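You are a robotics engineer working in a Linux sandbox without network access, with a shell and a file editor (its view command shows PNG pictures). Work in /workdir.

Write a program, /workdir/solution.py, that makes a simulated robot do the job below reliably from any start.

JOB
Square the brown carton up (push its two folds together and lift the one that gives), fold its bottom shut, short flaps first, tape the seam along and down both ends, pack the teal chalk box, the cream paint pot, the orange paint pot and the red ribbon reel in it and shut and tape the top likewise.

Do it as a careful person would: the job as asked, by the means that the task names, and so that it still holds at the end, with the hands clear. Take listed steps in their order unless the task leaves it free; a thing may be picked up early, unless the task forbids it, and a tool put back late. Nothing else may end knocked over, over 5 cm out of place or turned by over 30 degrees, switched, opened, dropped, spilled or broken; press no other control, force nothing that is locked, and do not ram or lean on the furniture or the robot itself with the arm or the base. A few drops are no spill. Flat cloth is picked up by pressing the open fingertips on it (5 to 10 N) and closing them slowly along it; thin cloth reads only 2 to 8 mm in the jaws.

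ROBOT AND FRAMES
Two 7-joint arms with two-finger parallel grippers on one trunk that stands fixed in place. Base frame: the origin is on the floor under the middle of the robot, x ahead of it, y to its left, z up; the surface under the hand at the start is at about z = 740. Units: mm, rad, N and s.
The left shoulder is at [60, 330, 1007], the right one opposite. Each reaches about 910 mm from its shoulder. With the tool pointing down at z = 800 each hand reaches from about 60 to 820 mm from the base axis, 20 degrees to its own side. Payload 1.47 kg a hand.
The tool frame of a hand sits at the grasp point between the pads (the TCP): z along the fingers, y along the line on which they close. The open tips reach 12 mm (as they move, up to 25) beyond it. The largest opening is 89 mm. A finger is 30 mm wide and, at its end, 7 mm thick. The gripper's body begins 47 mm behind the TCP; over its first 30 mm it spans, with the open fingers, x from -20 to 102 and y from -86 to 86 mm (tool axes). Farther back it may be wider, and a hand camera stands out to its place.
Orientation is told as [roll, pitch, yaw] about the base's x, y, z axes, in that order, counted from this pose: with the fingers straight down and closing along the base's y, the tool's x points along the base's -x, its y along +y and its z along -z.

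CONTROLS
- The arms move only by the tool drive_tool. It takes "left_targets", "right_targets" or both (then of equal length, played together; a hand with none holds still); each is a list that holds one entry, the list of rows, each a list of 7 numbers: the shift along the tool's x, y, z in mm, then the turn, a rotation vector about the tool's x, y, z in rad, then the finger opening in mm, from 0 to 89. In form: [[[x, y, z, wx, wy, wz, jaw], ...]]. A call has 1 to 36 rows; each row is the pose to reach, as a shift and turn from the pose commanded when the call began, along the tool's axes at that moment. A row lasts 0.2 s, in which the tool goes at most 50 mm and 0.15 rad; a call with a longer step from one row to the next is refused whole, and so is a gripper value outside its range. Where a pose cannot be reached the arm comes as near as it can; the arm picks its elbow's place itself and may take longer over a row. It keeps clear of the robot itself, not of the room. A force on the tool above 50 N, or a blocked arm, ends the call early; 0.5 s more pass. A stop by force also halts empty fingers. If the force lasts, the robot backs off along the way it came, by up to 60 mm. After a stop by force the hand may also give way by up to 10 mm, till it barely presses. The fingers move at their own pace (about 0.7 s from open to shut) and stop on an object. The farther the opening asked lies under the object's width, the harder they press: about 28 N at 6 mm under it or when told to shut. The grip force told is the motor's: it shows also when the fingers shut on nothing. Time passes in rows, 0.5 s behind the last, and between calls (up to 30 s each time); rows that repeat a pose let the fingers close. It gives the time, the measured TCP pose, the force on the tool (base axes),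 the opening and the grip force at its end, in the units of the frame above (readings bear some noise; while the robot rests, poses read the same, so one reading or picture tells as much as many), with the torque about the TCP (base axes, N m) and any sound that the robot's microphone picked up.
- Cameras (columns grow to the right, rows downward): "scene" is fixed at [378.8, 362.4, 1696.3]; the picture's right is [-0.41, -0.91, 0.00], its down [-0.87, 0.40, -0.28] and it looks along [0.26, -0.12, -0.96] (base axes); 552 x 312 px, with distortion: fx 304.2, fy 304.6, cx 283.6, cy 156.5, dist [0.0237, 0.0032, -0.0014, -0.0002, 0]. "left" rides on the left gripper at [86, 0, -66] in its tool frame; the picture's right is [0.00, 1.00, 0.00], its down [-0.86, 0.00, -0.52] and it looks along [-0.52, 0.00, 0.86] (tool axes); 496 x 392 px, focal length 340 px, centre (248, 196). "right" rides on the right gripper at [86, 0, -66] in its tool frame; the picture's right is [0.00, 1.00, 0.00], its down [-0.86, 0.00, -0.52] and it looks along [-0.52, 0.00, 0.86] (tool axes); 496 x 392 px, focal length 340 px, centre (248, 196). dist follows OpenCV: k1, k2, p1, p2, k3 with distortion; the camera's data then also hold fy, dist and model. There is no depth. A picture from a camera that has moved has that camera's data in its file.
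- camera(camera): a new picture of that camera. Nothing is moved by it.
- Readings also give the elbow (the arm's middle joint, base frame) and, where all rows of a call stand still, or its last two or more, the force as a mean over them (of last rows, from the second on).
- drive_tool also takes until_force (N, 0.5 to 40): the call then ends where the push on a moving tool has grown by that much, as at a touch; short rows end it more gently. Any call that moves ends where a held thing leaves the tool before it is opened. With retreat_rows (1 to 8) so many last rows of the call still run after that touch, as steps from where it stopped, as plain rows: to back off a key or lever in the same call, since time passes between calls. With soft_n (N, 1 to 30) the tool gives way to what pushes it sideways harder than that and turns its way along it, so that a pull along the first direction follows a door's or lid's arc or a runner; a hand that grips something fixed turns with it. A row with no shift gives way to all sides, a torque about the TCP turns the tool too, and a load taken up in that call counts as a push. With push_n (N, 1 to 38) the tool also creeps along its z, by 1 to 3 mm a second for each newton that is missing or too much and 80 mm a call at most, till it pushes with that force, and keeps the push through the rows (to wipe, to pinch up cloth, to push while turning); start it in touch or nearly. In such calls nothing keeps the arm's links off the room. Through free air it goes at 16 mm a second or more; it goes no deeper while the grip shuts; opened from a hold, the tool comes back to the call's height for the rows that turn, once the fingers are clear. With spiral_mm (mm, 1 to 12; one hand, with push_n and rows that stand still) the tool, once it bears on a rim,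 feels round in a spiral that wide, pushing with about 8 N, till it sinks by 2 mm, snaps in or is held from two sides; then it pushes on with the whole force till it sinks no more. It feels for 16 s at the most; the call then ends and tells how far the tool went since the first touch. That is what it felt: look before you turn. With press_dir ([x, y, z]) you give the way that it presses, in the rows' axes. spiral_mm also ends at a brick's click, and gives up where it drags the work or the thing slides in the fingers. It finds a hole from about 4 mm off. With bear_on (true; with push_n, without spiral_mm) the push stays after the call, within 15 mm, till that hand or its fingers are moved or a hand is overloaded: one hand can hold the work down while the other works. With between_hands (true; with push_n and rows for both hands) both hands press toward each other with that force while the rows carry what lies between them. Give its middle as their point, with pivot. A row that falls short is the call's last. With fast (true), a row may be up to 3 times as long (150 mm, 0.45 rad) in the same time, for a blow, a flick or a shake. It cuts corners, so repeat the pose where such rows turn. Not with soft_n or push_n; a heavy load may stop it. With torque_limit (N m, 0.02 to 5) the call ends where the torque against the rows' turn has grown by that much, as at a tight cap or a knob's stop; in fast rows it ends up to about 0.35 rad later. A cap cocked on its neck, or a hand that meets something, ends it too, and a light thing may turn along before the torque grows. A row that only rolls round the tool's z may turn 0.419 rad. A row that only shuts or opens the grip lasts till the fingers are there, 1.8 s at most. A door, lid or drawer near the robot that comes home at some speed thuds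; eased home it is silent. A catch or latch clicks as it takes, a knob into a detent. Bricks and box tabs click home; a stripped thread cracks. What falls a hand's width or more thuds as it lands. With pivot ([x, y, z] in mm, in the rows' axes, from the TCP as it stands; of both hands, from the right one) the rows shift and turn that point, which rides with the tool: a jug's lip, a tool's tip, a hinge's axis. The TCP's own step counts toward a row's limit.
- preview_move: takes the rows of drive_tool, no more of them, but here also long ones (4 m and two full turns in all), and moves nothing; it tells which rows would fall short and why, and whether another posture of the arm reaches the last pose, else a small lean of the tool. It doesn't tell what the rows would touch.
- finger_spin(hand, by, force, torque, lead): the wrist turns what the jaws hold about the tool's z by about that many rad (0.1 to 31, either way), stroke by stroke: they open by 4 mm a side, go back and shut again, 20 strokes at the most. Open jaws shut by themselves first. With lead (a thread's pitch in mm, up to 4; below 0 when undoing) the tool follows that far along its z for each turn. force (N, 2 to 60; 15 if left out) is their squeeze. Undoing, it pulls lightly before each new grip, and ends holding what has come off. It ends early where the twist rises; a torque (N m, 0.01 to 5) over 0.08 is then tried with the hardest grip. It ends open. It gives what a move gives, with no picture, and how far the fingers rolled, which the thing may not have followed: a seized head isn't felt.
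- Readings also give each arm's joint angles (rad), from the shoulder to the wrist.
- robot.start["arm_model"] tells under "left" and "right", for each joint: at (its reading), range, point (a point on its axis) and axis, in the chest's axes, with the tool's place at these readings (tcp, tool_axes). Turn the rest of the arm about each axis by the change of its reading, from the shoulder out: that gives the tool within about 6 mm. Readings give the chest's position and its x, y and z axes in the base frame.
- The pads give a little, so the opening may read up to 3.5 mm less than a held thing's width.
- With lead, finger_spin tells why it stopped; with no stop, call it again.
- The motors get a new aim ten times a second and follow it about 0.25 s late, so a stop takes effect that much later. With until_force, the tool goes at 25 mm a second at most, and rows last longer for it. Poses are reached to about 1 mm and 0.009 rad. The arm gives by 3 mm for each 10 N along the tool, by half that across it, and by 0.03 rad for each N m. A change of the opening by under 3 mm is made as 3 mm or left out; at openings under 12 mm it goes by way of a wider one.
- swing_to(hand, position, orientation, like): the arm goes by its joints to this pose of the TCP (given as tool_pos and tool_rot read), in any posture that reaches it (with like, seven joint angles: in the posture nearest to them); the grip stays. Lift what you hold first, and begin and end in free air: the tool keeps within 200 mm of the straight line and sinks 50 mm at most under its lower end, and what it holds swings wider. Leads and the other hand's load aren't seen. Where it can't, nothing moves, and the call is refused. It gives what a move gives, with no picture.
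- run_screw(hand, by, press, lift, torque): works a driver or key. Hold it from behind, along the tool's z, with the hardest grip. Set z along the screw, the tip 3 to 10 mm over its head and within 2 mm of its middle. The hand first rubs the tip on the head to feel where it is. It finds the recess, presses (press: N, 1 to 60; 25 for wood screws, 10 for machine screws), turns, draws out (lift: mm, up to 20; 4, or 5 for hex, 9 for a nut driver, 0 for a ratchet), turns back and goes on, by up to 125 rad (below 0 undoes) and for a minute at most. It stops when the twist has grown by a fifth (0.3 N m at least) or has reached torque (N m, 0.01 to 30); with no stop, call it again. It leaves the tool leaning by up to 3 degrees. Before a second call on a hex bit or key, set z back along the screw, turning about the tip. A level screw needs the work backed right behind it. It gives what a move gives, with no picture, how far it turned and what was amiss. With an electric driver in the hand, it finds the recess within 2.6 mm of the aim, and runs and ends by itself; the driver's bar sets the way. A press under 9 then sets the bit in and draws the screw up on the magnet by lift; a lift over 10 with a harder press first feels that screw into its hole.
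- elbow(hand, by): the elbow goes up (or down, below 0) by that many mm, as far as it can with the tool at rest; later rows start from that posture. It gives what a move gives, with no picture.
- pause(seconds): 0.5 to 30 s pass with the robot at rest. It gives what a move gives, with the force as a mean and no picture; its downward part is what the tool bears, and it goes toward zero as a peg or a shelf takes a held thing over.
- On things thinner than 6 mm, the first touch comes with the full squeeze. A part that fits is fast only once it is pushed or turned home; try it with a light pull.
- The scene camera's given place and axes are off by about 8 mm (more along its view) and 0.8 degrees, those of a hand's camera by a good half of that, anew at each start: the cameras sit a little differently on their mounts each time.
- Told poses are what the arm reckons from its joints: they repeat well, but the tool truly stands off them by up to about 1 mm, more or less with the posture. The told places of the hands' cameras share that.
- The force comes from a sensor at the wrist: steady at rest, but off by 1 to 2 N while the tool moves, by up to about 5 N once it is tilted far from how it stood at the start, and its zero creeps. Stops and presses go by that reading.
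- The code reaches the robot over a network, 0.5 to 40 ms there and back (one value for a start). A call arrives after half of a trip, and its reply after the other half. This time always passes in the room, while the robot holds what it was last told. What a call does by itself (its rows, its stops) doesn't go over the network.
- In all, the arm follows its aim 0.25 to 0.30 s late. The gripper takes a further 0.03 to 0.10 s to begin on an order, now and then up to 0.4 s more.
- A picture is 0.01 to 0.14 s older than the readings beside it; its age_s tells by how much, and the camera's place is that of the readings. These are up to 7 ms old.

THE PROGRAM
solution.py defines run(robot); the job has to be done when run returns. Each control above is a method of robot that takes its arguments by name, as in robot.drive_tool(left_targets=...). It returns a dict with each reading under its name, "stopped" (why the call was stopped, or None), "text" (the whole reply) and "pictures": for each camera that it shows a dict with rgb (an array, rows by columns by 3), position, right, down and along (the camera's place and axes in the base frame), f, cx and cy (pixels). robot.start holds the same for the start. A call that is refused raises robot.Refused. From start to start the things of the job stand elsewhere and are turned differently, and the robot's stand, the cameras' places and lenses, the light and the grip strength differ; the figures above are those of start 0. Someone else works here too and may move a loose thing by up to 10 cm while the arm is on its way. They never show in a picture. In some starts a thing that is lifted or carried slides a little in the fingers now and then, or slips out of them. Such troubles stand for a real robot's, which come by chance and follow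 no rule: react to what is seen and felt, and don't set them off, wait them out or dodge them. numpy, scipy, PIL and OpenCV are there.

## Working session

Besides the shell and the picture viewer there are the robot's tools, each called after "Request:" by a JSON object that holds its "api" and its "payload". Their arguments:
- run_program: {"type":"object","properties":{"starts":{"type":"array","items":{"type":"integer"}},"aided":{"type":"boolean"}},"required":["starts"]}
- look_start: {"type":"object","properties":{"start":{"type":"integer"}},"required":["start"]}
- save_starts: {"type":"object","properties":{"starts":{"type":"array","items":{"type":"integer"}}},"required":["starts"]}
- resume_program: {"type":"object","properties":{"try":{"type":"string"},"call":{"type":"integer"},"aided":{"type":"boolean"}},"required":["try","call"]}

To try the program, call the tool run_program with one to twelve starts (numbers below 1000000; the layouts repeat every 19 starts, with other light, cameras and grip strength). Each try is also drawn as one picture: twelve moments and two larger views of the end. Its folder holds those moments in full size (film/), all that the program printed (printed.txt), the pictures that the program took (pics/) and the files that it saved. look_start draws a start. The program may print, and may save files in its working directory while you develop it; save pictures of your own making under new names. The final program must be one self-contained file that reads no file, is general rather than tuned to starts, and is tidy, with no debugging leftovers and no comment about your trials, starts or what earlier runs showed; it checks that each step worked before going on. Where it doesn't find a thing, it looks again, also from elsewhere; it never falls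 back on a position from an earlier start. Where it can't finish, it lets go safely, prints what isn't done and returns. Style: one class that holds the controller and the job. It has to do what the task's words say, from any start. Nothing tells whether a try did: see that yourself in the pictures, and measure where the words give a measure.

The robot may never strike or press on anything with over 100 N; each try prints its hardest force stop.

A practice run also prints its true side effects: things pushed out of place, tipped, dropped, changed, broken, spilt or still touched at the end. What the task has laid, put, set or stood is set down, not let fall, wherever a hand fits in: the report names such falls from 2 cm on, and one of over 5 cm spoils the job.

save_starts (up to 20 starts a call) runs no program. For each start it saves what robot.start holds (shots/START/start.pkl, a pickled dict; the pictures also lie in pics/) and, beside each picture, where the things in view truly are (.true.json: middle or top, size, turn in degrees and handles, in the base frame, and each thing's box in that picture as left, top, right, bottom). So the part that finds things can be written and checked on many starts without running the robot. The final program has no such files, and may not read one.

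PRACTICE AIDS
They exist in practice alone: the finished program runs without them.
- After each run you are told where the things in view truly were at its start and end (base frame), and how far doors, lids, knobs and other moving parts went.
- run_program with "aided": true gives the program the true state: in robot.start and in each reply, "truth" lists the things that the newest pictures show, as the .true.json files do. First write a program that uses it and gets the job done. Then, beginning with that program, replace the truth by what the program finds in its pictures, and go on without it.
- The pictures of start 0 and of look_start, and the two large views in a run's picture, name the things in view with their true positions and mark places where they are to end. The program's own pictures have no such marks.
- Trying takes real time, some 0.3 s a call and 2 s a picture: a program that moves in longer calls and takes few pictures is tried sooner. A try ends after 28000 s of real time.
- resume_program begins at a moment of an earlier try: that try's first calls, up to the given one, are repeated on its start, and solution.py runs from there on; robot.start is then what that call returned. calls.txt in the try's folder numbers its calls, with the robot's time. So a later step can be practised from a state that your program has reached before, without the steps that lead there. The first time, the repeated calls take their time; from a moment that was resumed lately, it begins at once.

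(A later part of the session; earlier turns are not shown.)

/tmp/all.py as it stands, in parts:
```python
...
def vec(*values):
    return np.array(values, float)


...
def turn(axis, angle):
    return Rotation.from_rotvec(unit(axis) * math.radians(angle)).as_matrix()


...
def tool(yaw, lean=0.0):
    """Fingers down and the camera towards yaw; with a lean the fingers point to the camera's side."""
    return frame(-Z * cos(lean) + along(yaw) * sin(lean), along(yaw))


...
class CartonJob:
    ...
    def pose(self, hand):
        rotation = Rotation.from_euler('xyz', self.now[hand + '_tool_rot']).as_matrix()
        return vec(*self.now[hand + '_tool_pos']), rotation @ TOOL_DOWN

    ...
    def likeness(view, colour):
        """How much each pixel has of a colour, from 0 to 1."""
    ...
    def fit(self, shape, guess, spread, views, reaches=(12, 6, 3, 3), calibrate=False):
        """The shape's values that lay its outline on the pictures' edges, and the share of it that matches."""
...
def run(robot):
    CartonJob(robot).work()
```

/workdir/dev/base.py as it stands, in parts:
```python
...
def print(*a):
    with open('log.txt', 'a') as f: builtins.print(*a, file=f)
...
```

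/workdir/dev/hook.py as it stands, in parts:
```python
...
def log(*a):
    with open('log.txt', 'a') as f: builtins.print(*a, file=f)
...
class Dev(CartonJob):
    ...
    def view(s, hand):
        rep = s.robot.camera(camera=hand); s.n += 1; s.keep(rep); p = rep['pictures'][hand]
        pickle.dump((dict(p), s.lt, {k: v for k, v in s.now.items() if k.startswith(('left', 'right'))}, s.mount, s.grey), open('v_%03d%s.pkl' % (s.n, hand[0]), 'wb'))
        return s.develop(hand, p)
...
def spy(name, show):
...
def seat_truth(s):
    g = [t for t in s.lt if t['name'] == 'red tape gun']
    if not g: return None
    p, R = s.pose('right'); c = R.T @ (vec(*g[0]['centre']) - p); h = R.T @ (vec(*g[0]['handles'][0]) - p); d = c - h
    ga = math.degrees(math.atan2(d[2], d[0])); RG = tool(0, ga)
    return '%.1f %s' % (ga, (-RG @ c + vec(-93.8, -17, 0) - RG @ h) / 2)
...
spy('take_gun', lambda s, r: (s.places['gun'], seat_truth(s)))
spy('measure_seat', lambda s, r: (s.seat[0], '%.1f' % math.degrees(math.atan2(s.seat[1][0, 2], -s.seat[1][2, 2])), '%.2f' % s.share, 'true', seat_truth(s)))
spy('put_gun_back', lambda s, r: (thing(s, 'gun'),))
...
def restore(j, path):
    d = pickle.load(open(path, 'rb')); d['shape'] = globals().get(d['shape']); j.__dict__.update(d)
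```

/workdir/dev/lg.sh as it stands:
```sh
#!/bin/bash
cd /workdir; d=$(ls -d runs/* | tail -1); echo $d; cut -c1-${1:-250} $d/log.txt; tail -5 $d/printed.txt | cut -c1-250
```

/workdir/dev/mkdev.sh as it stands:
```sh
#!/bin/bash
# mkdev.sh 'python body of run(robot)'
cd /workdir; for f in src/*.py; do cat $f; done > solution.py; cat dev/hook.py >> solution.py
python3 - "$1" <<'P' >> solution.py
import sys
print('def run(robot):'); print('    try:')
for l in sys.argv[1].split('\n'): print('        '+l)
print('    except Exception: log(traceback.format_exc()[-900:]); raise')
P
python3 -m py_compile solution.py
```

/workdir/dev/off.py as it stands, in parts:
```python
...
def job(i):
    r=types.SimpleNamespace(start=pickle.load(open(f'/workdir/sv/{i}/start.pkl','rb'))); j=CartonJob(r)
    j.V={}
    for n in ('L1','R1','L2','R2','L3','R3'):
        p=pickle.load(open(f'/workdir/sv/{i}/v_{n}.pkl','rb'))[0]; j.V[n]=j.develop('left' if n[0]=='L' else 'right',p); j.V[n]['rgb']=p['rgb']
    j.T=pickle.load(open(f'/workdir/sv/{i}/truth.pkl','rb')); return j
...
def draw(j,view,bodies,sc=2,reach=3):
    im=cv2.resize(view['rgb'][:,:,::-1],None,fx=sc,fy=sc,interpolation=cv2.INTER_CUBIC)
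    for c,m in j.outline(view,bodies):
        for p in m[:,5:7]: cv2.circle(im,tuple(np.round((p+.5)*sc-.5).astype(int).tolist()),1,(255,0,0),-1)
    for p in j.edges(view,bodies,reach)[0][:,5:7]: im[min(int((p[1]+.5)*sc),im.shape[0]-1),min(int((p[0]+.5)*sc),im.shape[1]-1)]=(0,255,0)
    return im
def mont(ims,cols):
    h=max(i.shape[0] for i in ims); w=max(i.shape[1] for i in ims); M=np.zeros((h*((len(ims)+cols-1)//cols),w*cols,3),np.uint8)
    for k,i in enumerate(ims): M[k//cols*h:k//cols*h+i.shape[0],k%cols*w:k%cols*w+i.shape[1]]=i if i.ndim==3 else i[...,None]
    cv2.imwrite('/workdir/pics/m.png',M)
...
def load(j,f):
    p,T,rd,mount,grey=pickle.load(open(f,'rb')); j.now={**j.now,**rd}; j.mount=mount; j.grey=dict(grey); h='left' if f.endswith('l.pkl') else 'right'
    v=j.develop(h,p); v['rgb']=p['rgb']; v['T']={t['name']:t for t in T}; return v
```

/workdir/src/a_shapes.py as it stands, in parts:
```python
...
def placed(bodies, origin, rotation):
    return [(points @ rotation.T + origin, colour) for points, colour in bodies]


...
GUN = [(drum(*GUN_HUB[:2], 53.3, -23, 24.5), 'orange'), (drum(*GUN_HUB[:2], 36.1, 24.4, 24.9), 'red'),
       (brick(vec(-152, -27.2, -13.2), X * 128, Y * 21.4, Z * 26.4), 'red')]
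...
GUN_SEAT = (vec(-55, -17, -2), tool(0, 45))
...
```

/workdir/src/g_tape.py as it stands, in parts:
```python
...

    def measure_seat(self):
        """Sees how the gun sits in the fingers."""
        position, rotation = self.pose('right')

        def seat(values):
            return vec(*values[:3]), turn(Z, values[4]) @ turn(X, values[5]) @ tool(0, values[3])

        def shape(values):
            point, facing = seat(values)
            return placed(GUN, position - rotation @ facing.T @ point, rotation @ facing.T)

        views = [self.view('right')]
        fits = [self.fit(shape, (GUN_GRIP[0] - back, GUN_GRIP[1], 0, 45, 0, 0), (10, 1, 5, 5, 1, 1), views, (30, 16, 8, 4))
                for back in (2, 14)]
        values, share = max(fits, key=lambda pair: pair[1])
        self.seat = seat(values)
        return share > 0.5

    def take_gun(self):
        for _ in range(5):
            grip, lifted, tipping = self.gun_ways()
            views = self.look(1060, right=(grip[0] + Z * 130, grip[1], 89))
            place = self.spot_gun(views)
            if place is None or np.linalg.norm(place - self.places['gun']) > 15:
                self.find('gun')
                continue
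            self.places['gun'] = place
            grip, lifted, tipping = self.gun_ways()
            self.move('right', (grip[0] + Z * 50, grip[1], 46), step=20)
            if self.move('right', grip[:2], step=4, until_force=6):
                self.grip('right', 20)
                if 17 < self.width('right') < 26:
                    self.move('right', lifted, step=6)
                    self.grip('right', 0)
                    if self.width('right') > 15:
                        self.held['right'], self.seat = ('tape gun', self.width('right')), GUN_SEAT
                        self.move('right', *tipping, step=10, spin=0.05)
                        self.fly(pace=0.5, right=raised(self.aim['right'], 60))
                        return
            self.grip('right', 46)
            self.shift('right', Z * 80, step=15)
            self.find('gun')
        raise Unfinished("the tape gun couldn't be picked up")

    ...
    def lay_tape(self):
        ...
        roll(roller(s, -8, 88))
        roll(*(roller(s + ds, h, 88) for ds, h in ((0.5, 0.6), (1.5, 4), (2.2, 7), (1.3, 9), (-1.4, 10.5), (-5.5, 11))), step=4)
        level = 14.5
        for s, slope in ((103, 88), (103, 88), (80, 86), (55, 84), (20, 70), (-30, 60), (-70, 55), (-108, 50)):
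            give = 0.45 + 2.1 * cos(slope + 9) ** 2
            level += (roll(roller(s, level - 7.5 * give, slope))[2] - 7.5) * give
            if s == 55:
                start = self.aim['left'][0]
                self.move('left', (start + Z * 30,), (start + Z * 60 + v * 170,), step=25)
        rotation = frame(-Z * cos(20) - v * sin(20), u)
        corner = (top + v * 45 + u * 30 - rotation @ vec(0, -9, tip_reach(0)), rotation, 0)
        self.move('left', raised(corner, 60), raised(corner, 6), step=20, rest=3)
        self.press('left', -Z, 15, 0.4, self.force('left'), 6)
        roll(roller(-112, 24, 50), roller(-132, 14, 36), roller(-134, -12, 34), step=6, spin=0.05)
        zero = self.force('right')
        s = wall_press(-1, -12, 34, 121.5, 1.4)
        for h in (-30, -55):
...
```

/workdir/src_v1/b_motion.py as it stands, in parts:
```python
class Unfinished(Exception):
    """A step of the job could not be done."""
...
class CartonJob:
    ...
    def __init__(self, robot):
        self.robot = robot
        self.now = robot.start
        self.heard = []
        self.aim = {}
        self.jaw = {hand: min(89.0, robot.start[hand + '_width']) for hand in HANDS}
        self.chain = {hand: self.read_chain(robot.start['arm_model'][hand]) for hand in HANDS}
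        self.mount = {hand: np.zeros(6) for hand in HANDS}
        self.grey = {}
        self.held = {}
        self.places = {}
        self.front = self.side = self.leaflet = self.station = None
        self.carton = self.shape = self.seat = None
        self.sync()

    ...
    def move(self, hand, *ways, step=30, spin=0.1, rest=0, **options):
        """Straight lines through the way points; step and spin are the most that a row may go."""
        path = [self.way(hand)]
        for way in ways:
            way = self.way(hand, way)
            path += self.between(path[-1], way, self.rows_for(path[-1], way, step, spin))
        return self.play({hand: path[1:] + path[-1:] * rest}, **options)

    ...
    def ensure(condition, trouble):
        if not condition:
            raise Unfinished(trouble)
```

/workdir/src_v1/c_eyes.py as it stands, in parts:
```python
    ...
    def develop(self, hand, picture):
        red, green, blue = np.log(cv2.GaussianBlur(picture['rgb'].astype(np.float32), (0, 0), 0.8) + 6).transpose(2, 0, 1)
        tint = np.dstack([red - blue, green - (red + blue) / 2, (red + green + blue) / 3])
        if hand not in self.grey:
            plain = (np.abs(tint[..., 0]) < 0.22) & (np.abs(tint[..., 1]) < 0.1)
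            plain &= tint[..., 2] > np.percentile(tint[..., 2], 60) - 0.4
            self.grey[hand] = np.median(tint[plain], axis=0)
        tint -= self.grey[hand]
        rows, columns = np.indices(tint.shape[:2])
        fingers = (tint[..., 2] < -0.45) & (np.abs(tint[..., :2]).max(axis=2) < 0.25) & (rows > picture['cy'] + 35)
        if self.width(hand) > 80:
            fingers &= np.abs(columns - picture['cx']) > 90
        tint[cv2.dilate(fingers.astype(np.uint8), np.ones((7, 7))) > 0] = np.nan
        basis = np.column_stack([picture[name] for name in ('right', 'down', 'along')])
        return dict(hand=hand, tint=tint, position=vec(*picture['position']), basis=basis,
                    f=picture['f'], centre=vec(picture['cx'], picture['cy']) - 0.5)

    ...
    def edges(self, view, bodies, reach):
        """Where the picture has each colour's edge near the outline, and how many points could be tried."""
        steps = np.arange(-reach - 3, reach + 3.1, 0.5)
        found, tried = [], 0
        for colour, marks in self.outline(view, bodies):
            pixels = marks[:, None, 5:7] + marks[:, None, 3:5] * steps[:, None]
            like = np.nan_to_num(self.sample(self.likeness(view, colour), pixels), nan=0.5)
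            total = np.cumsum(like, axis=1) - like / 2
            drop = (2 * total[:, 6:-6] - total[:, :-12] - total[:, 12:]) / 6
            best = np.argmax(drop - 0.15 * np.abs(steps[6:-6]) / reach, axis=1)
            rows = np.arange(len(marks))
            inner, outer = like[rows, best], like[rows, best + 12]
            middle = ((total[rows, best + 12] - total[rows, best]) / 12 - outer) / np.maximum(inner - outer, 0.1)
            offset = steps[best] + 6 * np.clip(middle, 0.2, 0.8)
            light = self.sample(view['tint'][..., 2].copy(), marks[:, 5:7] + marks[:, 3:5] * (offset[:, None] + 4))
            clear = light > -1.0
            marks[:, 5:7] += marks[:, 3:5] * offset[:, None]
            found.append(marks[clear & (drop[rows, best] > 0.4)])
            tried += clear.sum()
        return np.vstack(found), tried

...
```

```bash
cd /workdir; dev/lg.sh 170 | sed 's/lay_tape<tap//; s/ y-25 t90//; s/lB=8[0-9] //; s/ rB=8[0-9]//; s/lW=90//'
```

```text
runs/056_start1
#132 take_gun [ 458.5 -301.5   13.5] 44.8 [-55.7 -17.3  -2.3]
  #133   l[ 330  249 1101] F[0.4 0.2 0.1] w89 r[ 549 -173 1143] F[ 0.  -1.2 -4.1] w22  C[440 -20 864] bB=42 bT=1 fB=45 
#134 measure_seat [-61.4 -16.    2.1] 45.1 0.13 true 46.6 [-58.8 -17.2  -1.5]
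#134 lay_tape RAISED Unfinished("the tape gun doesn't sit in the hand as it should") C[440 -20 864] bB=42 bT=1 fB=45 
 recent call last):
  File "solution.py", line 1626, in run
    j=Dev(robot); restore(j,'/workdir/runs/055_start1/s_119.pkl'); j.verbose=('lay_tape','hold_fl','put_gun','put_in'); j.tape(); j.turn_over(); j.pack()
                                                                                                                        ~~~~~~^^
  File "solution.py", line 1446, in tape
    self.lay_tape()
    ~~~~~~~~~~~~~^^
  File "solution.py", line 1589, in wrapped
    try: r = inner(s, *a, **k)
             ~~~~~^^^^^^^^^^^^
  File "solution.py", line 1401, in lay_tape
    self.ensure(self.measure_seat(), "the tape gun doesn't sit in the hand as it should")
    ~~~~~~~~~~~^^^^^^^^^^^^^^^^^^^^^^^^^^^^^^^^^^^^^^^^^^^^^^^^^^^^^^^^^^^^^^^^^^^^^^^^^^
  File "solution.py", line 594, in ensure
    raise Unfinished(trouble)
<run_path>.Unfinished: the tape gun doesn't sit in the hand as it should

    self.ensure(self.measure_seat(), "the tape gun doesn't sit in the hand as it should")
    ~~~~~~~~~~~^^^^^^^^^^^^^^^^^^^^^^^^^^^^^^^^^^^^^^^^^^^^^^^^^^^^^^^^^^^^^^^^^^^^^^^^^^
  File "solution.py", line 594, in ensure
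    raise Unfinished(trouble)
<run_path>.Unfinished: the tape gun doesn't sit in the hand as it should
```

```bash
cd /workdir/dev && sed -i "s/    except Exception: log(traceback.format_exc()\[-900:\]); raise/    except Exception: log(*[l for l in traceback.format_exc().split(chr(10)) if '^^' not in l][-5:])/" mkdev.sh && cat > t15.py <<'P'
from off import *
j=job(1)
v=load(j,f'/workdir/runs/056_start1/v_134r.pkl'); position,rotation=j.pose('right')
def shape(values):
    point,facing=vec(*values[:3]), turn(Z, values[4]) @ turn(X, values[5]) @ tool(0, values[3])
    return placed(GUN, position - rotation @ facing.T @ point, rotation @ facing.T)
mont([draw(j,v,shape((-58.8,-17.2,-1.5,46.6,0,0)),1),(j.likeness(v,'red')*255).astype(np.uint8),(j.likeness(v,'orange')*255).astype(np.uint8),v['rgb'][:,:,::-1]],2)
P
python3 t15.py
```

```text
(no output)
```

View /workdir/pics/m.png

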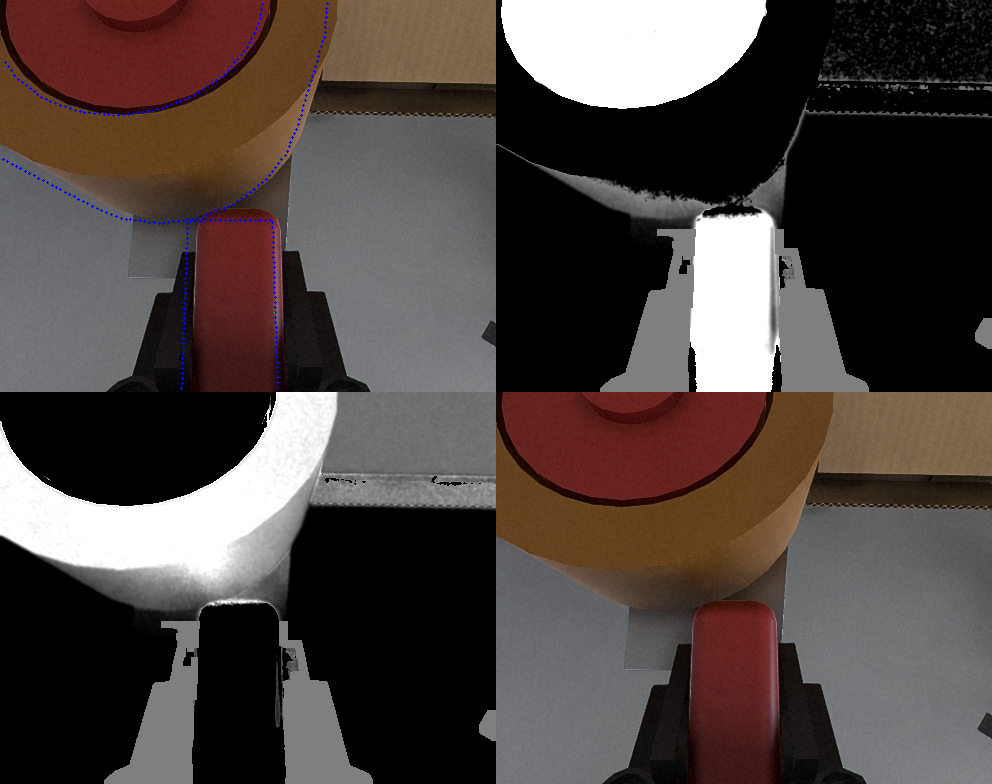

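```bash
cd /workdir/dev && cat > t15.py <<'P'
from off import *
j=job(1)
v=load(j,f'/workdir/runs/056_start1/v_134r.pkl'); position,rotation=j.pose('right')
def shape(values):
    point,facing=vec(*values[:3]), tool(0, values[3])
    return placed(GUN[1:], position - rotation @ facing.T @ point, rotation @ facing.T)
for g in ((-55,-17,-2,45),(-66,-17,-2,45),(-45,-17,-2,45),(-55,-17,-2,55),(-55,-17,-2,35),(-70,-17,-8,45)):
    r=j.fit(shape,g,(10,3,5,5),[v],(40,20,10,5,4)); print(g,r)
mont([draw(j,v,shape(j.fit(shape,(-55,-17,-2,45),(10,3,5,5),[v],(40,20,10,5,4))[0]),1.5)],1)
print(j.mount)
P
python3 t15.py
```

```text
(-55, -17, -2, 45) (array([-59.9, -18.1,  -8.7,  43. ]), np.float64(0.10416666666666667))
(-66, -17, -2, 45) (array([-61.4, -15.3,   2.9,  48. ]), np.float64(0.12244897959183673))
(-45, -17, -2, 45) (array([-45. , -17.6,  -1.9,  45. ]), np.float64(0.030612244897959183))
(-55, -17, -2, 55) (array([-60. , -15.4,  -1.1,  55.9]), np.float64(0.10294117647058823))
(-55, -17, -2, 35) (array([-62.8, -17.9,  -4.8,  34.4]), np.float64(0.1111111111111111))
(-70, -17, -8, 45) (array([-59.6, -17.7, -10.6,  43.2]), np.float64(0.10309278350515463))
{'left': array([ 2.4, -1.6,  4.8,  0. , -0.3,  0.2]), 'right': array([ 3. , -3.9, 11.5, -0.3, -0.1,  0.7])}
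```

View /workdir/pics/m.png

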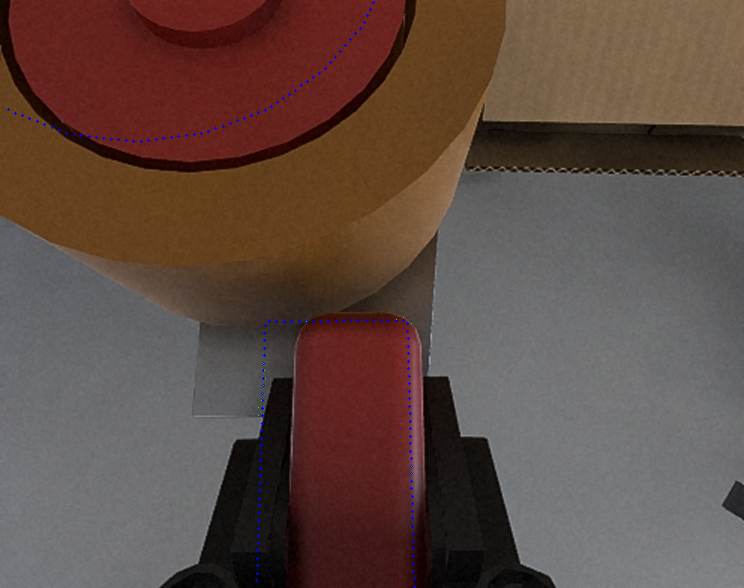

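```bash
cd /workdir && python3 - <<'P'
s=open('src/c_eyes.py').read()
s=s.replace("clear = light > -1.0","clear = light > view['darkest']")
s=s.replace("f=picture['f'], centre=","darkest=-1.0, f=picture['f'], centre=")
open('src/c_eyes.py','w').write(s)
s=open('src/g_tape.py').read()
a=s.index("    def measure_seat("); b=s.index("    def take_gun(")
s=s[:a]+'''    def seat_seen(self):
        """The TCP's x and y in the gun's axes and the tool's lean to the gun, by where the hub of its roll shows."""
        position, rotation = self.pose('right')

        def hub(values):
            basis = rotation @ tool(0, values[2]).T
            return placed(GUN[1:2], position - basis @ vec(*values[:2], GUN_SEAT[0][2]), basis)

        views = [{**self.view('right'), 'darkest': -9}]
        for back, lean in itertools.product((0, 12, -10, 24), (45, 35, 55)):
            values, share = self.fit(hub, (GUN_SEAT[0][0] - back, GUN_SEAT[0][1], lean), (10, 3, 5), views, (40, 20, 10, 4))
            if share > 0.7:
                return values
        raise Unfinished("the tape gun doesn't sit in the hand as it should")

    def measure_seat(self):
        """Notes how the gun sits in the fingers, where it may have slid."""
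        x, _, lean = self.seat_seen()
        self.seat = (vec(x, *GUN_SEAT[0][1:]), tool(0, lean + self.lean_error))

'''+s[b:]
s=s.replace("""                        self.move('right', *tipping, step=10, spin=0.05)
""","""                        self.lean_error = 45 - self.seat_seen()[2]
                        self.move('right', *tipping, step=10, spin=0.05)
""")
s=s.replace("""        self.ensure(self.measure_seat(), "the tape gun doesn't sit in the hand as it should")
""","""        self.measure_seat()
""")
open('src/g_tape.py','w').write(s)
s=open('src/b_motion.py').read()
s=s.replace("self.carton = self.shape = self.seat = None","self.carton = self.shape = self.seat = self.lean_error = None")
open('src/b_motion.py','w').write(s)
s=open('dev/hook.py').read()
s=s.replace("spy('measure_seat'","spy('seat_seen', lambda s, r: (r, '%.2f' % s.share, 'true', seat_truth(s)))\nif 0: spy('measure_seat'")
open('dev/hook.py','w').write(s)
P
cd dev; cat > t15.py <<'P'
from off import *
j=job(1)
v=load(j,f'/workdir/runs/056_start1/v_134r.pkl'); j.view=lambda h:v
f0=j.fit
def f(*a,**k):
    r=f0(*a,**k); print('   fit',a[1],r); return r[0],0
j.fit=f
j.seat_seen()
P
python3 t15.py 2>&1 | head -12;  cd ..; dev/mkdev.sh "robot.start['arm_model']=pickle.load(open('/workdir/sv/1/start.pkl','rb'))['arm_model']
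j=Dev(robot); restore(j,'/workdir/runs/055_start1/s_119.pkl'); j.verbose=('lay_tape','hold_fl','put_gun','put_in'); j.tape(); j.turn_over(); j.pack()"
```

```text
   fit (np.float64(-55.0), np.float64(-17.0), 45) (array([-60.5, -14.9,  48. ]), np.float64(0.9736842105263158))
   fit (np.float64(-55.0), np.float64(-17.0), 35) (array([-60.5, -14.9,  48. ]), np.float64(0.9736842105263158))
   fit (np.float64(-55.0), np.float64(-17.0), 55) (array([-60.5, -14.9,  48. ]), np.float64(0.9868421052631579))
   fit (np.float64(-67.0), np.float64(-17.0), 45) (array([-60.5, -14.9,  48. ]), np.float64(0.9736842105263158))
   fit (np.float64(-67.0), np.float64(-17.0), 35) (array([-60.5, -14.9,  48. ]), np.float64(0.974025974025974))
   fit (np.float64(-67.0), np.float64(-17.0), 55) (array([-60.5, -14.9,  48. ]), np.float64(0.987012987012987))
   fit (np.float64(-45.0), np.float64(-17.0), 45) (array([-60.5, -14.9,  48. ]), np.float64(0.974025974025974))
   fit (np.float64(-45.0), np.float64(-17.0), 35) (array([-60.5, -14.9,  48.1]), np.float64(0.9863013698630136))
   fit (np.float64(-45.0), np.float64(-17.0), 55) (array([-60.5, -14.9,  48.1]), np.float64(0.987012987012987))
   fit (np.float64(-79.0), np.float64(-17.0), 45) (array([-60.5, -14.9,  48. ]), np.float64(0.9736842105263158))
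   fit (np.float64(-79.0), np.float64(-17.0), 35) (array([-68.7, -17.4,  34.5]), np.float64(0.020833333333333332))
   fit (np.float64(-79.0), np.float64(-17.0), 55) (array([-60.5, -14.9,  48. ]), np.float64(0.9868421052631579))  File "<stdin>", line 4
    print('    except Exception: log(*[l for l in traceback.format_exc().split(chr(10)) if '^^' not in l][-5:])')
                                                                                             ^
SyntaxError: invalid syntax
```

```bash
cd /workdir && sed -i "s/'^^' not in l/chr(94) not in l/" dev/mkdev.sh && cat >> dev/hook.py <<'P'
def resumed(robot, run, n):
    robot.start['arm_model'] = pickle.load(open('/workdir/sv/%s/start.pkl' % (int(run.split('start')[1]) % 19), 'rb'))['arm_model']
    j = Dev(robot); restore(j, '/workdir/runs/%s/s_%03d.pkl' % (run, n)); return j
P
dev/mkdev.sh "j=resumed(robot,'055_start1',119); j.verbose=('lay_tape','hold_fl','put_gun','put_in'); j.tape(); j.turn_over(); j.pack()"
```

```text
(no output)
```

Request:
{"api": "resume_program", "payload": {"try": "055_start1", "call": 119, "aided": true}}

```text
start 1: the program ran to its end; ended at 685 s after 161 calls; force stops 0; side effects: none; picture: runs/057_start1/film.png
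truly, at the start (base frame, mm): brown carton middle [499.0, 70.0, 742.0], turned -95.0 degrees; teal chalk box middle [579.0, 355.0, 752.0], turned 55.0 degrees; brown carton inside top [457.0, 73.0, 819.0], turned -95.0 degrees; cream paint pot middle [490.0, 285.0, 767.0], turned 79.0 degrees; orange paint pot middle [388.0, 333.0, 767.0], turned 154.0 degrees; red ribbon reel middle [592.0, 251.0, 755.0], turned 109.0 degrees; brown carton back wall middle [487.0, -80.0, 751.0], turned to 178.0 degrees (shut 90.0, open 0.0); brown carton back bottom flap middle [401.0, -73.0, 751.0], turned to 0.0 degrees (shut 90.0, open 0.0); brown carton back top flap middle [573.0, -87.0, 751.0], turned to 0.0 degrees (shut 90.0, open 0.0); brown carton front bottom flap middle [413.0, 76.0, 742.0], turned to -0.0 degrees (shut 90.0, open 0.0); brown carton left wall middle [502.0, 105.0, 748.0], turned to 2.0 degrees (shut 90.0, open 0.0); brown carton left bottom flap middle [420.0, 111.0, 748.0], turned to 0.0 degrees (shut 90.0, open 0.0); brown carton front top flap middle [585.0, 63.0, 742.0], turned to -0.0 degrees (shut 90.0, open 0.0); red tape gun middle [459.0, -300.0, 769.0], turned 14.0 degrees; brown carton left top flap middle [584.0, 98.0, 748.0], turned to 0.0 degrees (shut 90.0, open 0.0); carton leaflet middle [784.0, 4.0, 873.0], turned -85.0 degrees
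truly, at the end (base frame, mm): brown carton middle [463.0, -32.0, 790.0], turned 175.0 degrees; teal chalk box middle [470.0, 44.0, 759.0], turned -45.0 degrees; cream paint pot middle [391.0, 52.0, 774.0], turned 74.0 degrees; orange paint pot middle [548.0, 36.0, 774.0], turned -32.0 degrees; red ribbon reel middle [470.0, 43.0, 787.0], turned 61.0 degrees; brown carton front top flap middle [463.0, -32.0, 876.0], turned to 0.2 degrees (shut 90.0, open 0.0); brown carton back top flap middle [477.0, 120.0, 876.0], turned to 0.1 degrees (shut 90.0, open 0.0); brown carton right top flap middle [359.0, 54.0, 872.0], turned to 0.6 degrees (shut 90.0, open 0.0); brown carton left top flap middle [581.0, 34.0, 872.0], turned to 0.0 degrees (shut 90.0, open 0.0); brown carton back wall middle [477.0, 121.0, 790.0], turned to 90.1 degrees (shut 90.0, open 0.0); brown carton right wall middle [359.0, 55.0, 790.0], turned to 89.9 degrees (shut 90.0, open 0.0); brown carton left wall middle [581.0, 34.0, 790.0], turned to 89.9 degrees (shut 90.0, open 0.0); brown carton front bottom flap middle [466.0, 6.0, 742.0], turned to 90.1 degrees (shut 90.0, open 0.0); brown carton back bottom flap middle [474.0, 83.0, 742.0], turned to 90.1 degrees (shut 90.0, open 0.0); brown carton left bottom flap middle [543.0, 37.0, 746.0], turned to 89.8 degrees (shut 90.0, open 0.0); brown carton right bottom flap middle [397.0, 51.0, 746.0], turned to 89.8 degrees (shut 90.0, open 0.0)
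truly, parts that move: brown carton back wall turns from 90 (shut) to 0 (open) degrees: 178 at the start, 89.9 to 178 on the way, 90.1 at the end; brown carton back bottom flap turns from 90 (shut) to 0 (open) degrees: 0 at the start, 0 to 90.3 on the way, 90.1 at the end; brown carton back top flap turns from 90 (shut) to 0 (open) degrees: 0 at the start, 0 to 1 on the way, 0.1 at the end; brown carton front bottom flap turns from 90 (shut) to 0 (open) degrees: -0 at the start, -0 to 90.3 on the way, 90.1 at the end; brown carton left wall turns from 90 (shut) to 0 (open) degrees: 2 at the start, 2 to 90.1 on the way, 89.9 at the end; brown carton left bottom flap turns from 90 (shut) to 0 (open) degrees: 0 at the start, 0 to 90 on the way, 89.8 at the end; brown carton front top flap turns from 90 (shut) to 0 (open) degrees: -0 at the start, -0 to 1.3 on the way, 0.2 at the end; brown carton left top flap turns from 90 (shut) to 0 (open) degrees: 0 at the start, 0 to 0 on the way, 0 at the end
```

```bash
cd /workdir; dev/lg.sh 170 | sed 's/lay_tape<tap//; s/ y-25 t90//; s/lB=8[0-9] //; s/ rB=8[0-9]//; s/lW=90//'
```

```text
runs/057_start1
#131 seat_seen [-56.1 -16.2  46.7] 0.91 true 44.3 [-55.5 -17.4  -2.3]
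#133 take_gun [ 458.9 -301.4   13.5] 44.7 [-55.7 -17.2  -2.5]
  #134   l[ 330  248 1100] F[ 0.3  0.2 -0.2] w89 r[ 548 -173 1143] F[ 0.2 -1.1 -4.3] w22  C[440 -20 864] bB=42 bT=1 fB=45 
#135 seat_seen [-57.9 -15.1  45.4] 1.00 true 44.5 [-55.7 -17.6  -2.9]
  #136 hold_flaps<l  l[ 407   80 1019] F[ 0.6  0.7 -0.2] w89 r[ 548 -172 1143] F[ 0.  -0.4 -4.1] w22  C[440 -20 864] bB=42 bT=1 fB=45 
  #137 hold_flaps<l  l[407  80 979] F[0.3 0.7 0. ] w89 r[ 548 -172 1143] F[ 0.4 -0.8 -4.4] w22  C[440 -20 864] bB=42 bT=1 fB=45 
  #138 hold_flaps<l  l[404  82 949] F[0.5 0.8 7.8] w33 r[ 548 -172 1143] F[ 0.4 -0.9 -4.4] w22  C[440 -21 864] bB=83 fB=83 fT=1 
  #139 hold_flaps<l  l[404  81 945] F[0.  0.9 8.4] w33 r[ 548 -172 1143] F[ 0.4 -0.6 -4.3] w22  C[440 -21 864] bB=87 fB=87 fT=1 lB=90  rB=90
  #140 hold_flaps<l  l[404  82 942] F[0.1 0.9 9.3] w33 r[ 548 -172 1143] F[ 0.3 -0.8 -4.4] w22  C[440 -21 864] bB=90 fB=90 fT=1 lB=90  rB=90
  #141 hold_flaps<l  l[404  81 942] F[-1.5  2.5 13.5] w34 r[ 548 -172 1143] F[ 0.3 -0.7 -4.4] w22  C[440 -21 864] bB=90 fB=90 fT=1 lB=90  rB=90
  #142 hold_flaps<l  l[404  81 942] F[-2.   2.9 14.4] w34 r[ 548 -172 1143] F[ 0.3 -0.8 -4.4] w22  C[440 -21 864] bB=90 fB=90 fT=1 lB=90  rB=90
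#142 hold_flaps C[440 -21 864] bB=90 fB=90 fT=1 lB=90  rB=90
  #143   l[404  81 942] F[-2.3  2.5 14.2] w34 r[ 621  -19 1054] F[ 0.  -1.  -3.7] w22  C[440 -21 864] bB=90 fB=90 fT=1 lB=90  rB=90
  #144 wall_press<l  l[404  81 942] F[-2.2  2.5 14.3] w34 r[ 606  -12 1055] F[ 2.9 -2.  -4.2] w22  C[440 -21 864] bB=90 fB=90 fT=1 lB=90  rB=90
  #145 wall_press<l  l[404  81 942] F[-2.3  2.5 14.5] w34 r[ 602  -11 1055] F[ 4.8 -2.2 -4.3] w22  C[440 -21 864] bB=90 fB=90 fT=1 lB=90  rB=90
  #146 wall_press<l  l[404  81 942] F[-2.5  2.6 14.5] w34 r[ 602  -11 1055] F[ 4.8 -2.1 -4.6] w22  C[440 -21 864] bB=90 fB=90 fT=1 lB=90  rB=90
  #147 wall_press<l  l[404  81 942] F[-2.4  2.5 14.5] w34 r[ 601  -11 1056] F[ 5.2 -2.8 -3.8] w22  C[440 -21 864] bB=90 fB=90 fT=1 lB=90  rB=90
  #148   l[404  81 943] F[-1.9  1.2 14.5] w26 r[ 600  -11 1109] F[ 5.3 -2.6 -4.3] w22 rip C[440 -22 864] bB=90 fB=90 fT=1 lB=90  rB=90
  #149   l[405  81 941] F[-1.3  1.3 14. ] w34 r[ 594   -6 1126] F[ 0.2 -0.6 -4.8] w22  C[440 -22 864] bB=90 fB=90 fT=1 lB=90  rB=90
  #150   l[405  81 941] F[-1.3  1.3 14.6] w34 r[ 590   -4 1127] F[ 0.1 -0.7 -4.5] w22  C[440 -22 864] bB=90 fB=90 fT=1 lB=90  rB=90
  #151   l[405  81 941] F[-1.1  1.3 13.7] w34 r[ 591   -4 1124] F[ 1.1 -0.4  0.3] w22 rip C[440 -22 864] bB=90 fB=90 fT=1 lB=90  rB=90
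  #152   l[405  81 941] F[-0.8  1.1 13.8] w34 r[ 564    7 1125] F[ 0.9 -1.4  3. ] w22  C[440 -22 864] bB=90 fB=90 fT=1 lB=90  rB=90
  #153   l[405  81 941] F[-0.7  1.4 13.8] w34 r[ 535   21 1125] F[ 0.8 -1.4  3.5] w22 rip C[440 -22 864] bB=90 fB=90 fT=1 lB=90  rB=90
  #154 STOP e stopped in row 3 (left hand): the held thing left the tool; the commanded pose is now the 
  #154  S l[411  99 966] F[ 0.2  0.9 -0.5] w32 r[ 534   22 1125] F[ 0.5 -1.1 -0.2] w22 rip C[440 -22 864] bB=90 fB=90 fT=1 lB=90  rB=90
  #155   l[476 237 992] F[ 0.4  0.8 -0.3] w32 r[ 536   22 1125] F[ 0.5 -1.3  3.1] w22 rip C[440 -22 864] bB=90 fB=90 fT=1 lB=90  rB=90
  #156   l[476 236 991] F[ 0.4  0.8 -0.2] w32 r[ 459   59 1122] F[ 0.3 -1.1  3.4] w22 rip, rip C[440 -22 864] bB=90 fB=90 fT=1 lB=90  rB=90
  #157   l[476 236 991] F[ 0.4  0.8 -0.4] w32 r[ 384   95 1110] F[ 0.7 -1.3  3.6] w22 rip, rip C[440 -22 864] bB=90 fB=90 fT=1 lB=90  rB=90
  #158   l[476 236 992] F[ 0.2  0.7 -0.2] w32 r[ 333  119 1102] F[ 0.9 -1.4  4.2] w22 rip C[440 -22 864] bB=90 fB=90 fT=1 lB=90  rB=90
  #159   l[476 237 992] F[ 0.6  0.3 -0.1] w32 r[ 285  142 1093] F[ 1.  -0.8  4.1] w22 rip C[440 -22 864] bB=90 fB=90 fT=1 lB=90  rB=90
  #160   l[518  77 947] F[0.2 0.  0.1] w0 r[ 285  143 1092] F[ 1.  -1.1  4.7] w22  C[440 -22 864] bB=90 fB=90 fT=1 lB=90  rB=90
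  #161   l[519  77 941] F[ 0.5 -0.2 -0.2] w0 r[ 285  143 1092] F[ 0.7 -1.   4.9] w22  C[440 -22 864] bB=90 fB=90 fT=1 lB=90  rB=90
  #162   l[519  77 938] F[-1.   0.9  4.4] w0 r[ 285  143 1092] F[ 1.  -1.   4.9] w22  C[440 -22 864] bB=90 fB=90 fT=1 lB=90  rB=90
  #163   l[519  78 937] F[-4.   2.5  9.9] w0 r[ 285  143 1092] F[ 1.  -1.   4.4] w22  C[440 -22 864] bB=90 fB=90 fT=1 lB=90  rB=90
  #164   l[519  78 937] F[-5.6  3.1 13.3] w0 r[ 285  143 1092] F[ 1.  -1.   4.4] w22  C[440 -22 864] bB=90 fB=90 fT=1 lB=90  rB=90
  #165   l[519  78 937] F[-6.5  3.4 15.1] w0 r[ 284  143 1092] F[ 1.1 -0.9  4.1] w22  C[440 -22 864] bB=90 fB=90 fT=1 lB=90  rB=90
  #166   l[520  77 937] F[-5.   2.7 14.6] w0 r[ 222  173 1041] F[ 0.2 -0.9 -4. ] w22  C[441 -22 864] bB=90 fB=90 fT=1 lB=90  rB=90
  #167 wall_press<l  l[520  77 937] F[-3.6  1.8 13.9] w0 r[ 232  168 1041] F[-1.5 -0.2 -4. ] w22  C[441 -22 864] bB=90 fB=90 fT=1 lB=90  rB=90
  #168 wall_press<l  l[521  76 937] F[-1.3  0.6 13.1] w0 r[ 235  167 1042] F[-3.1  0.5 -3.7] w22 rip C[442 -23 864] bB=90 fB=90 fT=1 lB=90  rB=90
  #169 wall_press<l  l[521  76 937] F[-0.2 -0.2 12.9] w0 r[ 236  166 1042] F[-4.3  1.4 -3.8] w22  C[443 -23 864] bB=90 fB=90 fT=1 lB=90  rB=90
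  #170   l[521  76 937] F[ 0.  -0.2 12.7] w0 r[ 236  166 1024] F[-4.2  1.1 -3.3] w22 rip C[443 -23 864] bB=90 fB=90 fT=1 lB=90  rB=90
  #171   l[521  76 937] F[-0.1 -0.3 12.7] w0 r[237 166 999] F[-4.8  1.6 -3.4] w22 rip C[443 -23 864] bB=90 fB=90 fT=1 lB=90  rB=90
  #172   l[521  76 937] F[ 0.  -0.3 12.5] w0 r[ 247  162 1008] F[-4.   0.8 -4.6] w22  C[443 -23 864] bB=90 fB=90 fT=1 lB=90  rB=90
  #173   l[521  76 937] F[ 0.  -0.1 12.8] w0 r[ 256  157 1017] F[-3.7  0.6 -4.5] w22  C[443 -23 864] bB=90 fB=90 fT=1 lB=90  rB=90
  #174   l[522  76 937] F[ 0.1 -0.3 12.6] w0 r[ 267  151 1026] F[-4.   0.3 -4. ] w23 snap C[443 -23 864] bB=90 fB=90 fT=1 lB=90  rB=90
  #175   l[522  76 937] F[ 0.2  0.  12.8] w0 r[ 218  175 1120] F[ 0.1 -1.  -4.6] w22  C[443 -23 864] bB=90 fB=90 fT=1 lB=90  rB=90
  #176   l[519  78 988] F[ 0.2  0.  -0.3] w0 r[ 218  175 1120] F[ 0.4 -0.9 -4.6] w22  C[440 -22 864] bB=90 fB=90 fT=1 lB=90  rB=90
  #178 park<lay_tap  l[ 330  250 1100] F[ 0.3  0.1 -0.5] w89 r[ 218  175 1120] F[ 0.3 -1.1 -4.2] w22  C[440 -22 864] bB=90 fB=90 fT=1 lB=90  rB=90
  #179   l[ 330  250 1100] F[ 0.1  0.1 -0.6] w89 r[ 145   21 1120] F[ 0.  -1.3 -4.1] w22  C[440 -22 864] bB=90 fB=90 fT=1 lB=90  rB=90
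#179 lay_tape C[440 -22 864] bB=90 fB=90 fT=1 lB=90  rB=90
  #180 put_gun_back  l[ 330  250 1100] F[ 0.2  0.4 -0.1] w89 r[ 510 -306  954] F[-0.5  0.1 -4.5] w22  C[440 -22 864] bB=90 lB=90 
  #181 put_gun_back  l[ 330  250 1100] F[ 0.3  0.1 -0.1] w89 r[ 418 -329  848] F[ 0.1 -0.3 -4.6] w22  C[440 -22 864] bB=90 lB=90 
  #182 put_gun_back  l[ 330  250 1100] F[ 0.4  0.1 -0.3] w89 r[ 418 -329  849] F[-0.3  0.  -4.2] w22  C[440 -22 864] bB=90 lB=90 
  #183 put_gun_back  l[ 329  250 1100] F[ 0.4  0.2 -0.3] w89 r[ 420 -329  771] F[-2.3 -0.4  7.4] w22  C[440 -22 864] bB=90 lB=90 
  #184 put_gun_back  l[ 330  250 1100] F[ 0.5  0.3 -0.1] w89 r[ 420 -329  771] F[-0.3 -0.7  0.2] w46  C[440 -22 864] bB=90 lB=90 
  #185 put_gun_back  l[ 330  250 1100] F[ 0.5 -0.1 -0.2] w89 r[ 417 -330  870] F[-0.5 -0.7 -0.3] w46  C[440 -22 864] bB=90 lB=90 
#185 put_gun_back (array([ 465, -301,  769]), 13.0, 0)
#190 find_carton standing_tube [472.   47.9 -25.2  91.7  90.   97.7] [0.75, 0.75] C[440 -22 864] bB=90 fB=90 fT=1 lB=90  rB=90
#190 tape_shows [1.0, 1.0, 1.0]
#198 carry True [ 0 -2  1 22  5 12 15] [ 4  1 -1 19  5 14 18] swings 15
#201 find_carton standing_tube [470.   44.5   0.8  91.   90.  100.7] [0.69, 0.69] C[471 -32 864] y1 t90 bB=90 fB=90 lB=90  rB=90
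#211 carry True [ 1  3  0 17  5 17 17] [ 6  2 -3 18  6 15 18] swings 17
#214 find_carton carton_on_end [471.2  43.5  -0.2] [0.65, 0.65] C[472 -32 853] y90 t90 bB=90 fB=90 lB=90  rB=90
#227 carry True [-2  1  3 20  4 12 15] [ 3  2  0 20  6 12 18] swings 21
#230 find_carton upright_carton [469.8  44.   -5.2  89.8   1.8   2.5] [0.79, 0.79] C[463 -32 790] y175 t90 bB=90 fB=90 lB=90  rB=90
#238 pick teal chalk box 50.1 [ 2  4 -3 21  0  5 10]
  #239 put_in<pack  l[470  44 985] F[ 0.5  0.5 -1.3] w50 r[ 330 -270 1100] F[-0.3 -0.4 -0.6] w89  C[463 -32 790] y175 t90 bB=90 fB=90 lB=90  rB=90
  #240 put_in<pack  l[470  44 784] F[ 0.   0.3 -1.1] w50 r[ 330 -270 1100] F[-0.3 -0.4 -0.2] w89  C[463 -32 790] y175 t90 bB=90 fB=90 lB=90  rB=90
  #241 put_in<pack S l[470  44 778] F[ 0.4  0.5 -0.2] w50 r[ 330 -270 1100] F[-0.2 -0.4 -0.2] w89  C[463 -32 790] y175 t90 bB=90 fB=90 lB=90  rB=90
  #242 put_in<pack  l[470  44 778] F[ 0.2  0.2 -0.5] w56 r[ 330 -270 1100] F[-0.4 -0.4 -0.2] w89  C[463 -32 790] y175 t90 bB=90 fB=90 lB=90  rB=90
  #243 put_in<pack  l[469  44 985] F[ 0.1  0.2 -0.4] w56 r[ 330 -270 1100] F[-0.4 -0.6 -0.2] w89  C[463 -32 790] y175 t90 bB=90 fB=90 lB=90  rB=90
#243 put_in teal chalk box (array([470,  44, 759]), -45.0, 0) C[463 -32 790] y175 t90 bB=90 fB=90 lB=90  rB=90
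#248 pick cream paint pot 46.0 [ 3  4 -2 20  1 11  0]
  #249 put_in<pack  l[391  52 985] F[ 0.  -0.4 -1.3] w46 r[ 330 -270 1100] F[-0.7 -0.2 -0.7] w89  C[463 -32 790] y175 t90 bB=90 fB=90 lB=90  rB=90
  #250 put_in<pack  l[391  52 803] F[-0.2 -0.2 -1.1] w46 r[ 330 -270 1100] F[-0.7 -0.4 -0.6] w89  C[463 -32 790] y175 t90 bB=90 fB=90 lB=90  rB=90
  #251 put_in<pack S l[391  52 795] F[ 0.3 -0.4  0. ] w46 r[ 330 -270 1100] F[-0.8 -0.3 -0.7] w89  C[463 -32 790] y175 t90 bB=90 fB=90 lB=90  rB=90
  #252 put_in<pack  l[391  52 795] F[ 0.  -0.6 -0.6] w51 r[ 330 -270 1100] F[-0.5 -0.4 -0.7] w89  C[463 -32 790] y175 t90 bB=90 fB=90 lB=90  rB=90
  #253 put_in<pack  l[391  51 985] F[-0.4 -0.3 -0.4] w51 r[ 330 -270 1100] F[-0.7 -0.1 -0.7] w89  C[463 -32 790] y175 t90 bB=90 fB=90 lB=90  rB=90
#253 put_in cream paint pot (array([391,  52, 774]), 74.0, 0) C[463 -32 790] y175 t90 bB=90 fB=90 lB=90  rB=90
#260 pick orange paint pot 46.0 [-3  1  3 24 -1  9  0]
  #261 set_elbow<pu  l[388 332 788] F[-0.1  0.2  0. ] w46 r[ 330 -270 1100] F[-0.6 -0.5 -0.3] w89  C[463 -32 790] y175 t90 bB=90 fB=90 lB=90  rB=90
  #262 put_in<pack  l[520  88 990] F[ 0.3  0.3 -1.2] w46 r[ 330 -270 1100] F[-0.7  0.  -0.3] w89  C[463 -32 790] y175 t90 bB=90 fB=90 lB=90  rB=90
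  #263 put_in<pack  l[548  36 985] F[ 0.3  0.7 -1.7] w46 r[ 330 -270 1100] F[-0.6  0.1 -0.4] w89  C[463 -32 790] y175 t90 bB=90 fB=90 lB=90 
  #264 put_in<pack  l[548  37 803] F[ 0.5  0.8 -1.5] w46 r[ 330 -270 1100] F[-0.7 -0.3 -0.5] w89  C[463 -32 790] y175 t90 bB=90 fB=90 lB=90  rB=90
  #265 put_in<pack S l[549  37 795] F[ 0.4  0.5 -0.3] w46 r[ 330 -270 1100] F[-0.7 -0.2 -0.3] w89  C[463 -32 790] y175 t90 bB=90 fB=90 lB=90  rB=90
  #266 put_in<pack  l[549  37 795] F[ 0.4  0.4 -0.2] w51 r[ 330 -270 1100] F[-0.8 -0.1 -0.4] w89  C[463 -32 790] y175 t90 bB=90 fB=90 lB=90  rB=90
  #267 put_in<pack  l[549  38 986] F[ 0.3  0.8 -0.7] w51 r[ 330 -270 1100] F[-0.7  0.  -0.5] w89  C[463 -32 790] y175 t90 bB=90 fB=90 lB=90 
#267 put_in orange paint pot (array([548,  36, 774]), -32.0, 0) C[463 -32 790] y175 t90 bB=90 fB=90 lB=90 
#272 pick red ribbon reel 53.2 [ 2  5 -1 21  0  5  3]
  #273 put_in<pack  l[470  44 986] F[ 0.3 -0.2 -0.7] w53 r[ 330 -270 1100] F[-0.1 -0.1 -0.3] w89  C[463 -32 790] y175 t90 bB=90 fB=90 lB=90  rB=90
  #274 put_in<pack  l[469  44 810] F[ 0.   0.  -0.7] w53 r[ 330 -270 1100] F[ 0.2  0.  -0.3] w89  C[463 -32 790] y175 t90 bB=90 fB=90 lB=90  rB=90
  #275 put_in<pack S l[470  44 801] F[ 0.  -0.2 -0.1] w53 r[ 330 -270 1100] F[ 0.  -0.2 -0.3] w89  C[463 -32 790] y175 t90 bB=90 fB=90 lB=90  rB=90
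  #276 put_in<pack  l[470  44 801] F[ 0.   0.1 -0.4] w60 r[ 330 -270 1100] F[ 0.   0.  -0.4] w89  C[463 -32 790] y175 t90 bB=90 fB=90 lB=90  rB=90
  #277 put_in<pack  l[469  44 985] F[ 0.3  0.2 -0.6] w60 r[ 330 -270 1100] F[ 0.1 -0.3 -0.2] w89  C[463 -32 790] y175 t90 bB=90 fB=90 lB=90  rB=90
#277 put_in red ribbon reel (array([470,  43, 787]), 61.0, 0) C[463 -32 790] y175 t90 bB=90 fB=90 lB=90  rB=90
#280 find_carton upright_carton [470.   43.8  -5.5  89.9   1.9   2.6] [0.79, 0.79] C[463 -32 790] y175 t90 bB=90 fB=90 lB=90  rB=90
```

```bash
cd /workdir && python3 - <<'P'
s=open('src/g_tape.py').read()
s=s.replace("""                self.move('left', (start + Z * 30,), (start""","""                self.move('left', (start + Z * 30, None, 44), (start""")
open('src/g_tape.py','w').write(s)
P
dev/mkdev.sh "j=Dev(robot); j.work()"; cat > dev/lgs.sh <<'P'
#!/bin/bash
# lgs.sh N [width]: logs of the last N runs, condensed
cd /workdir; for d in $(ls -d runs/* | tail -$1); do echo "== $d"; grep -v -E 'carry True|hold_flaps C|lay_tape C|fold_flaps C|place_for_blank|take_gun| snap ' $d/log.txt | sed -E 's/ [a-z][BT]=(90|-?[12])\b//g; s/ lW=(89|90|91)//; s/ t90//; s/find_carton/fc/; s/standing_tube/st/; s/upright_carton/up/; s/ +/ /g; s/array//' | cut -c1-${2:-150}; tail -3 $d/printed.txt | cut -c1-200; done
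P
chmod +x dev/lgs.sh
```

```text
(no output)
```

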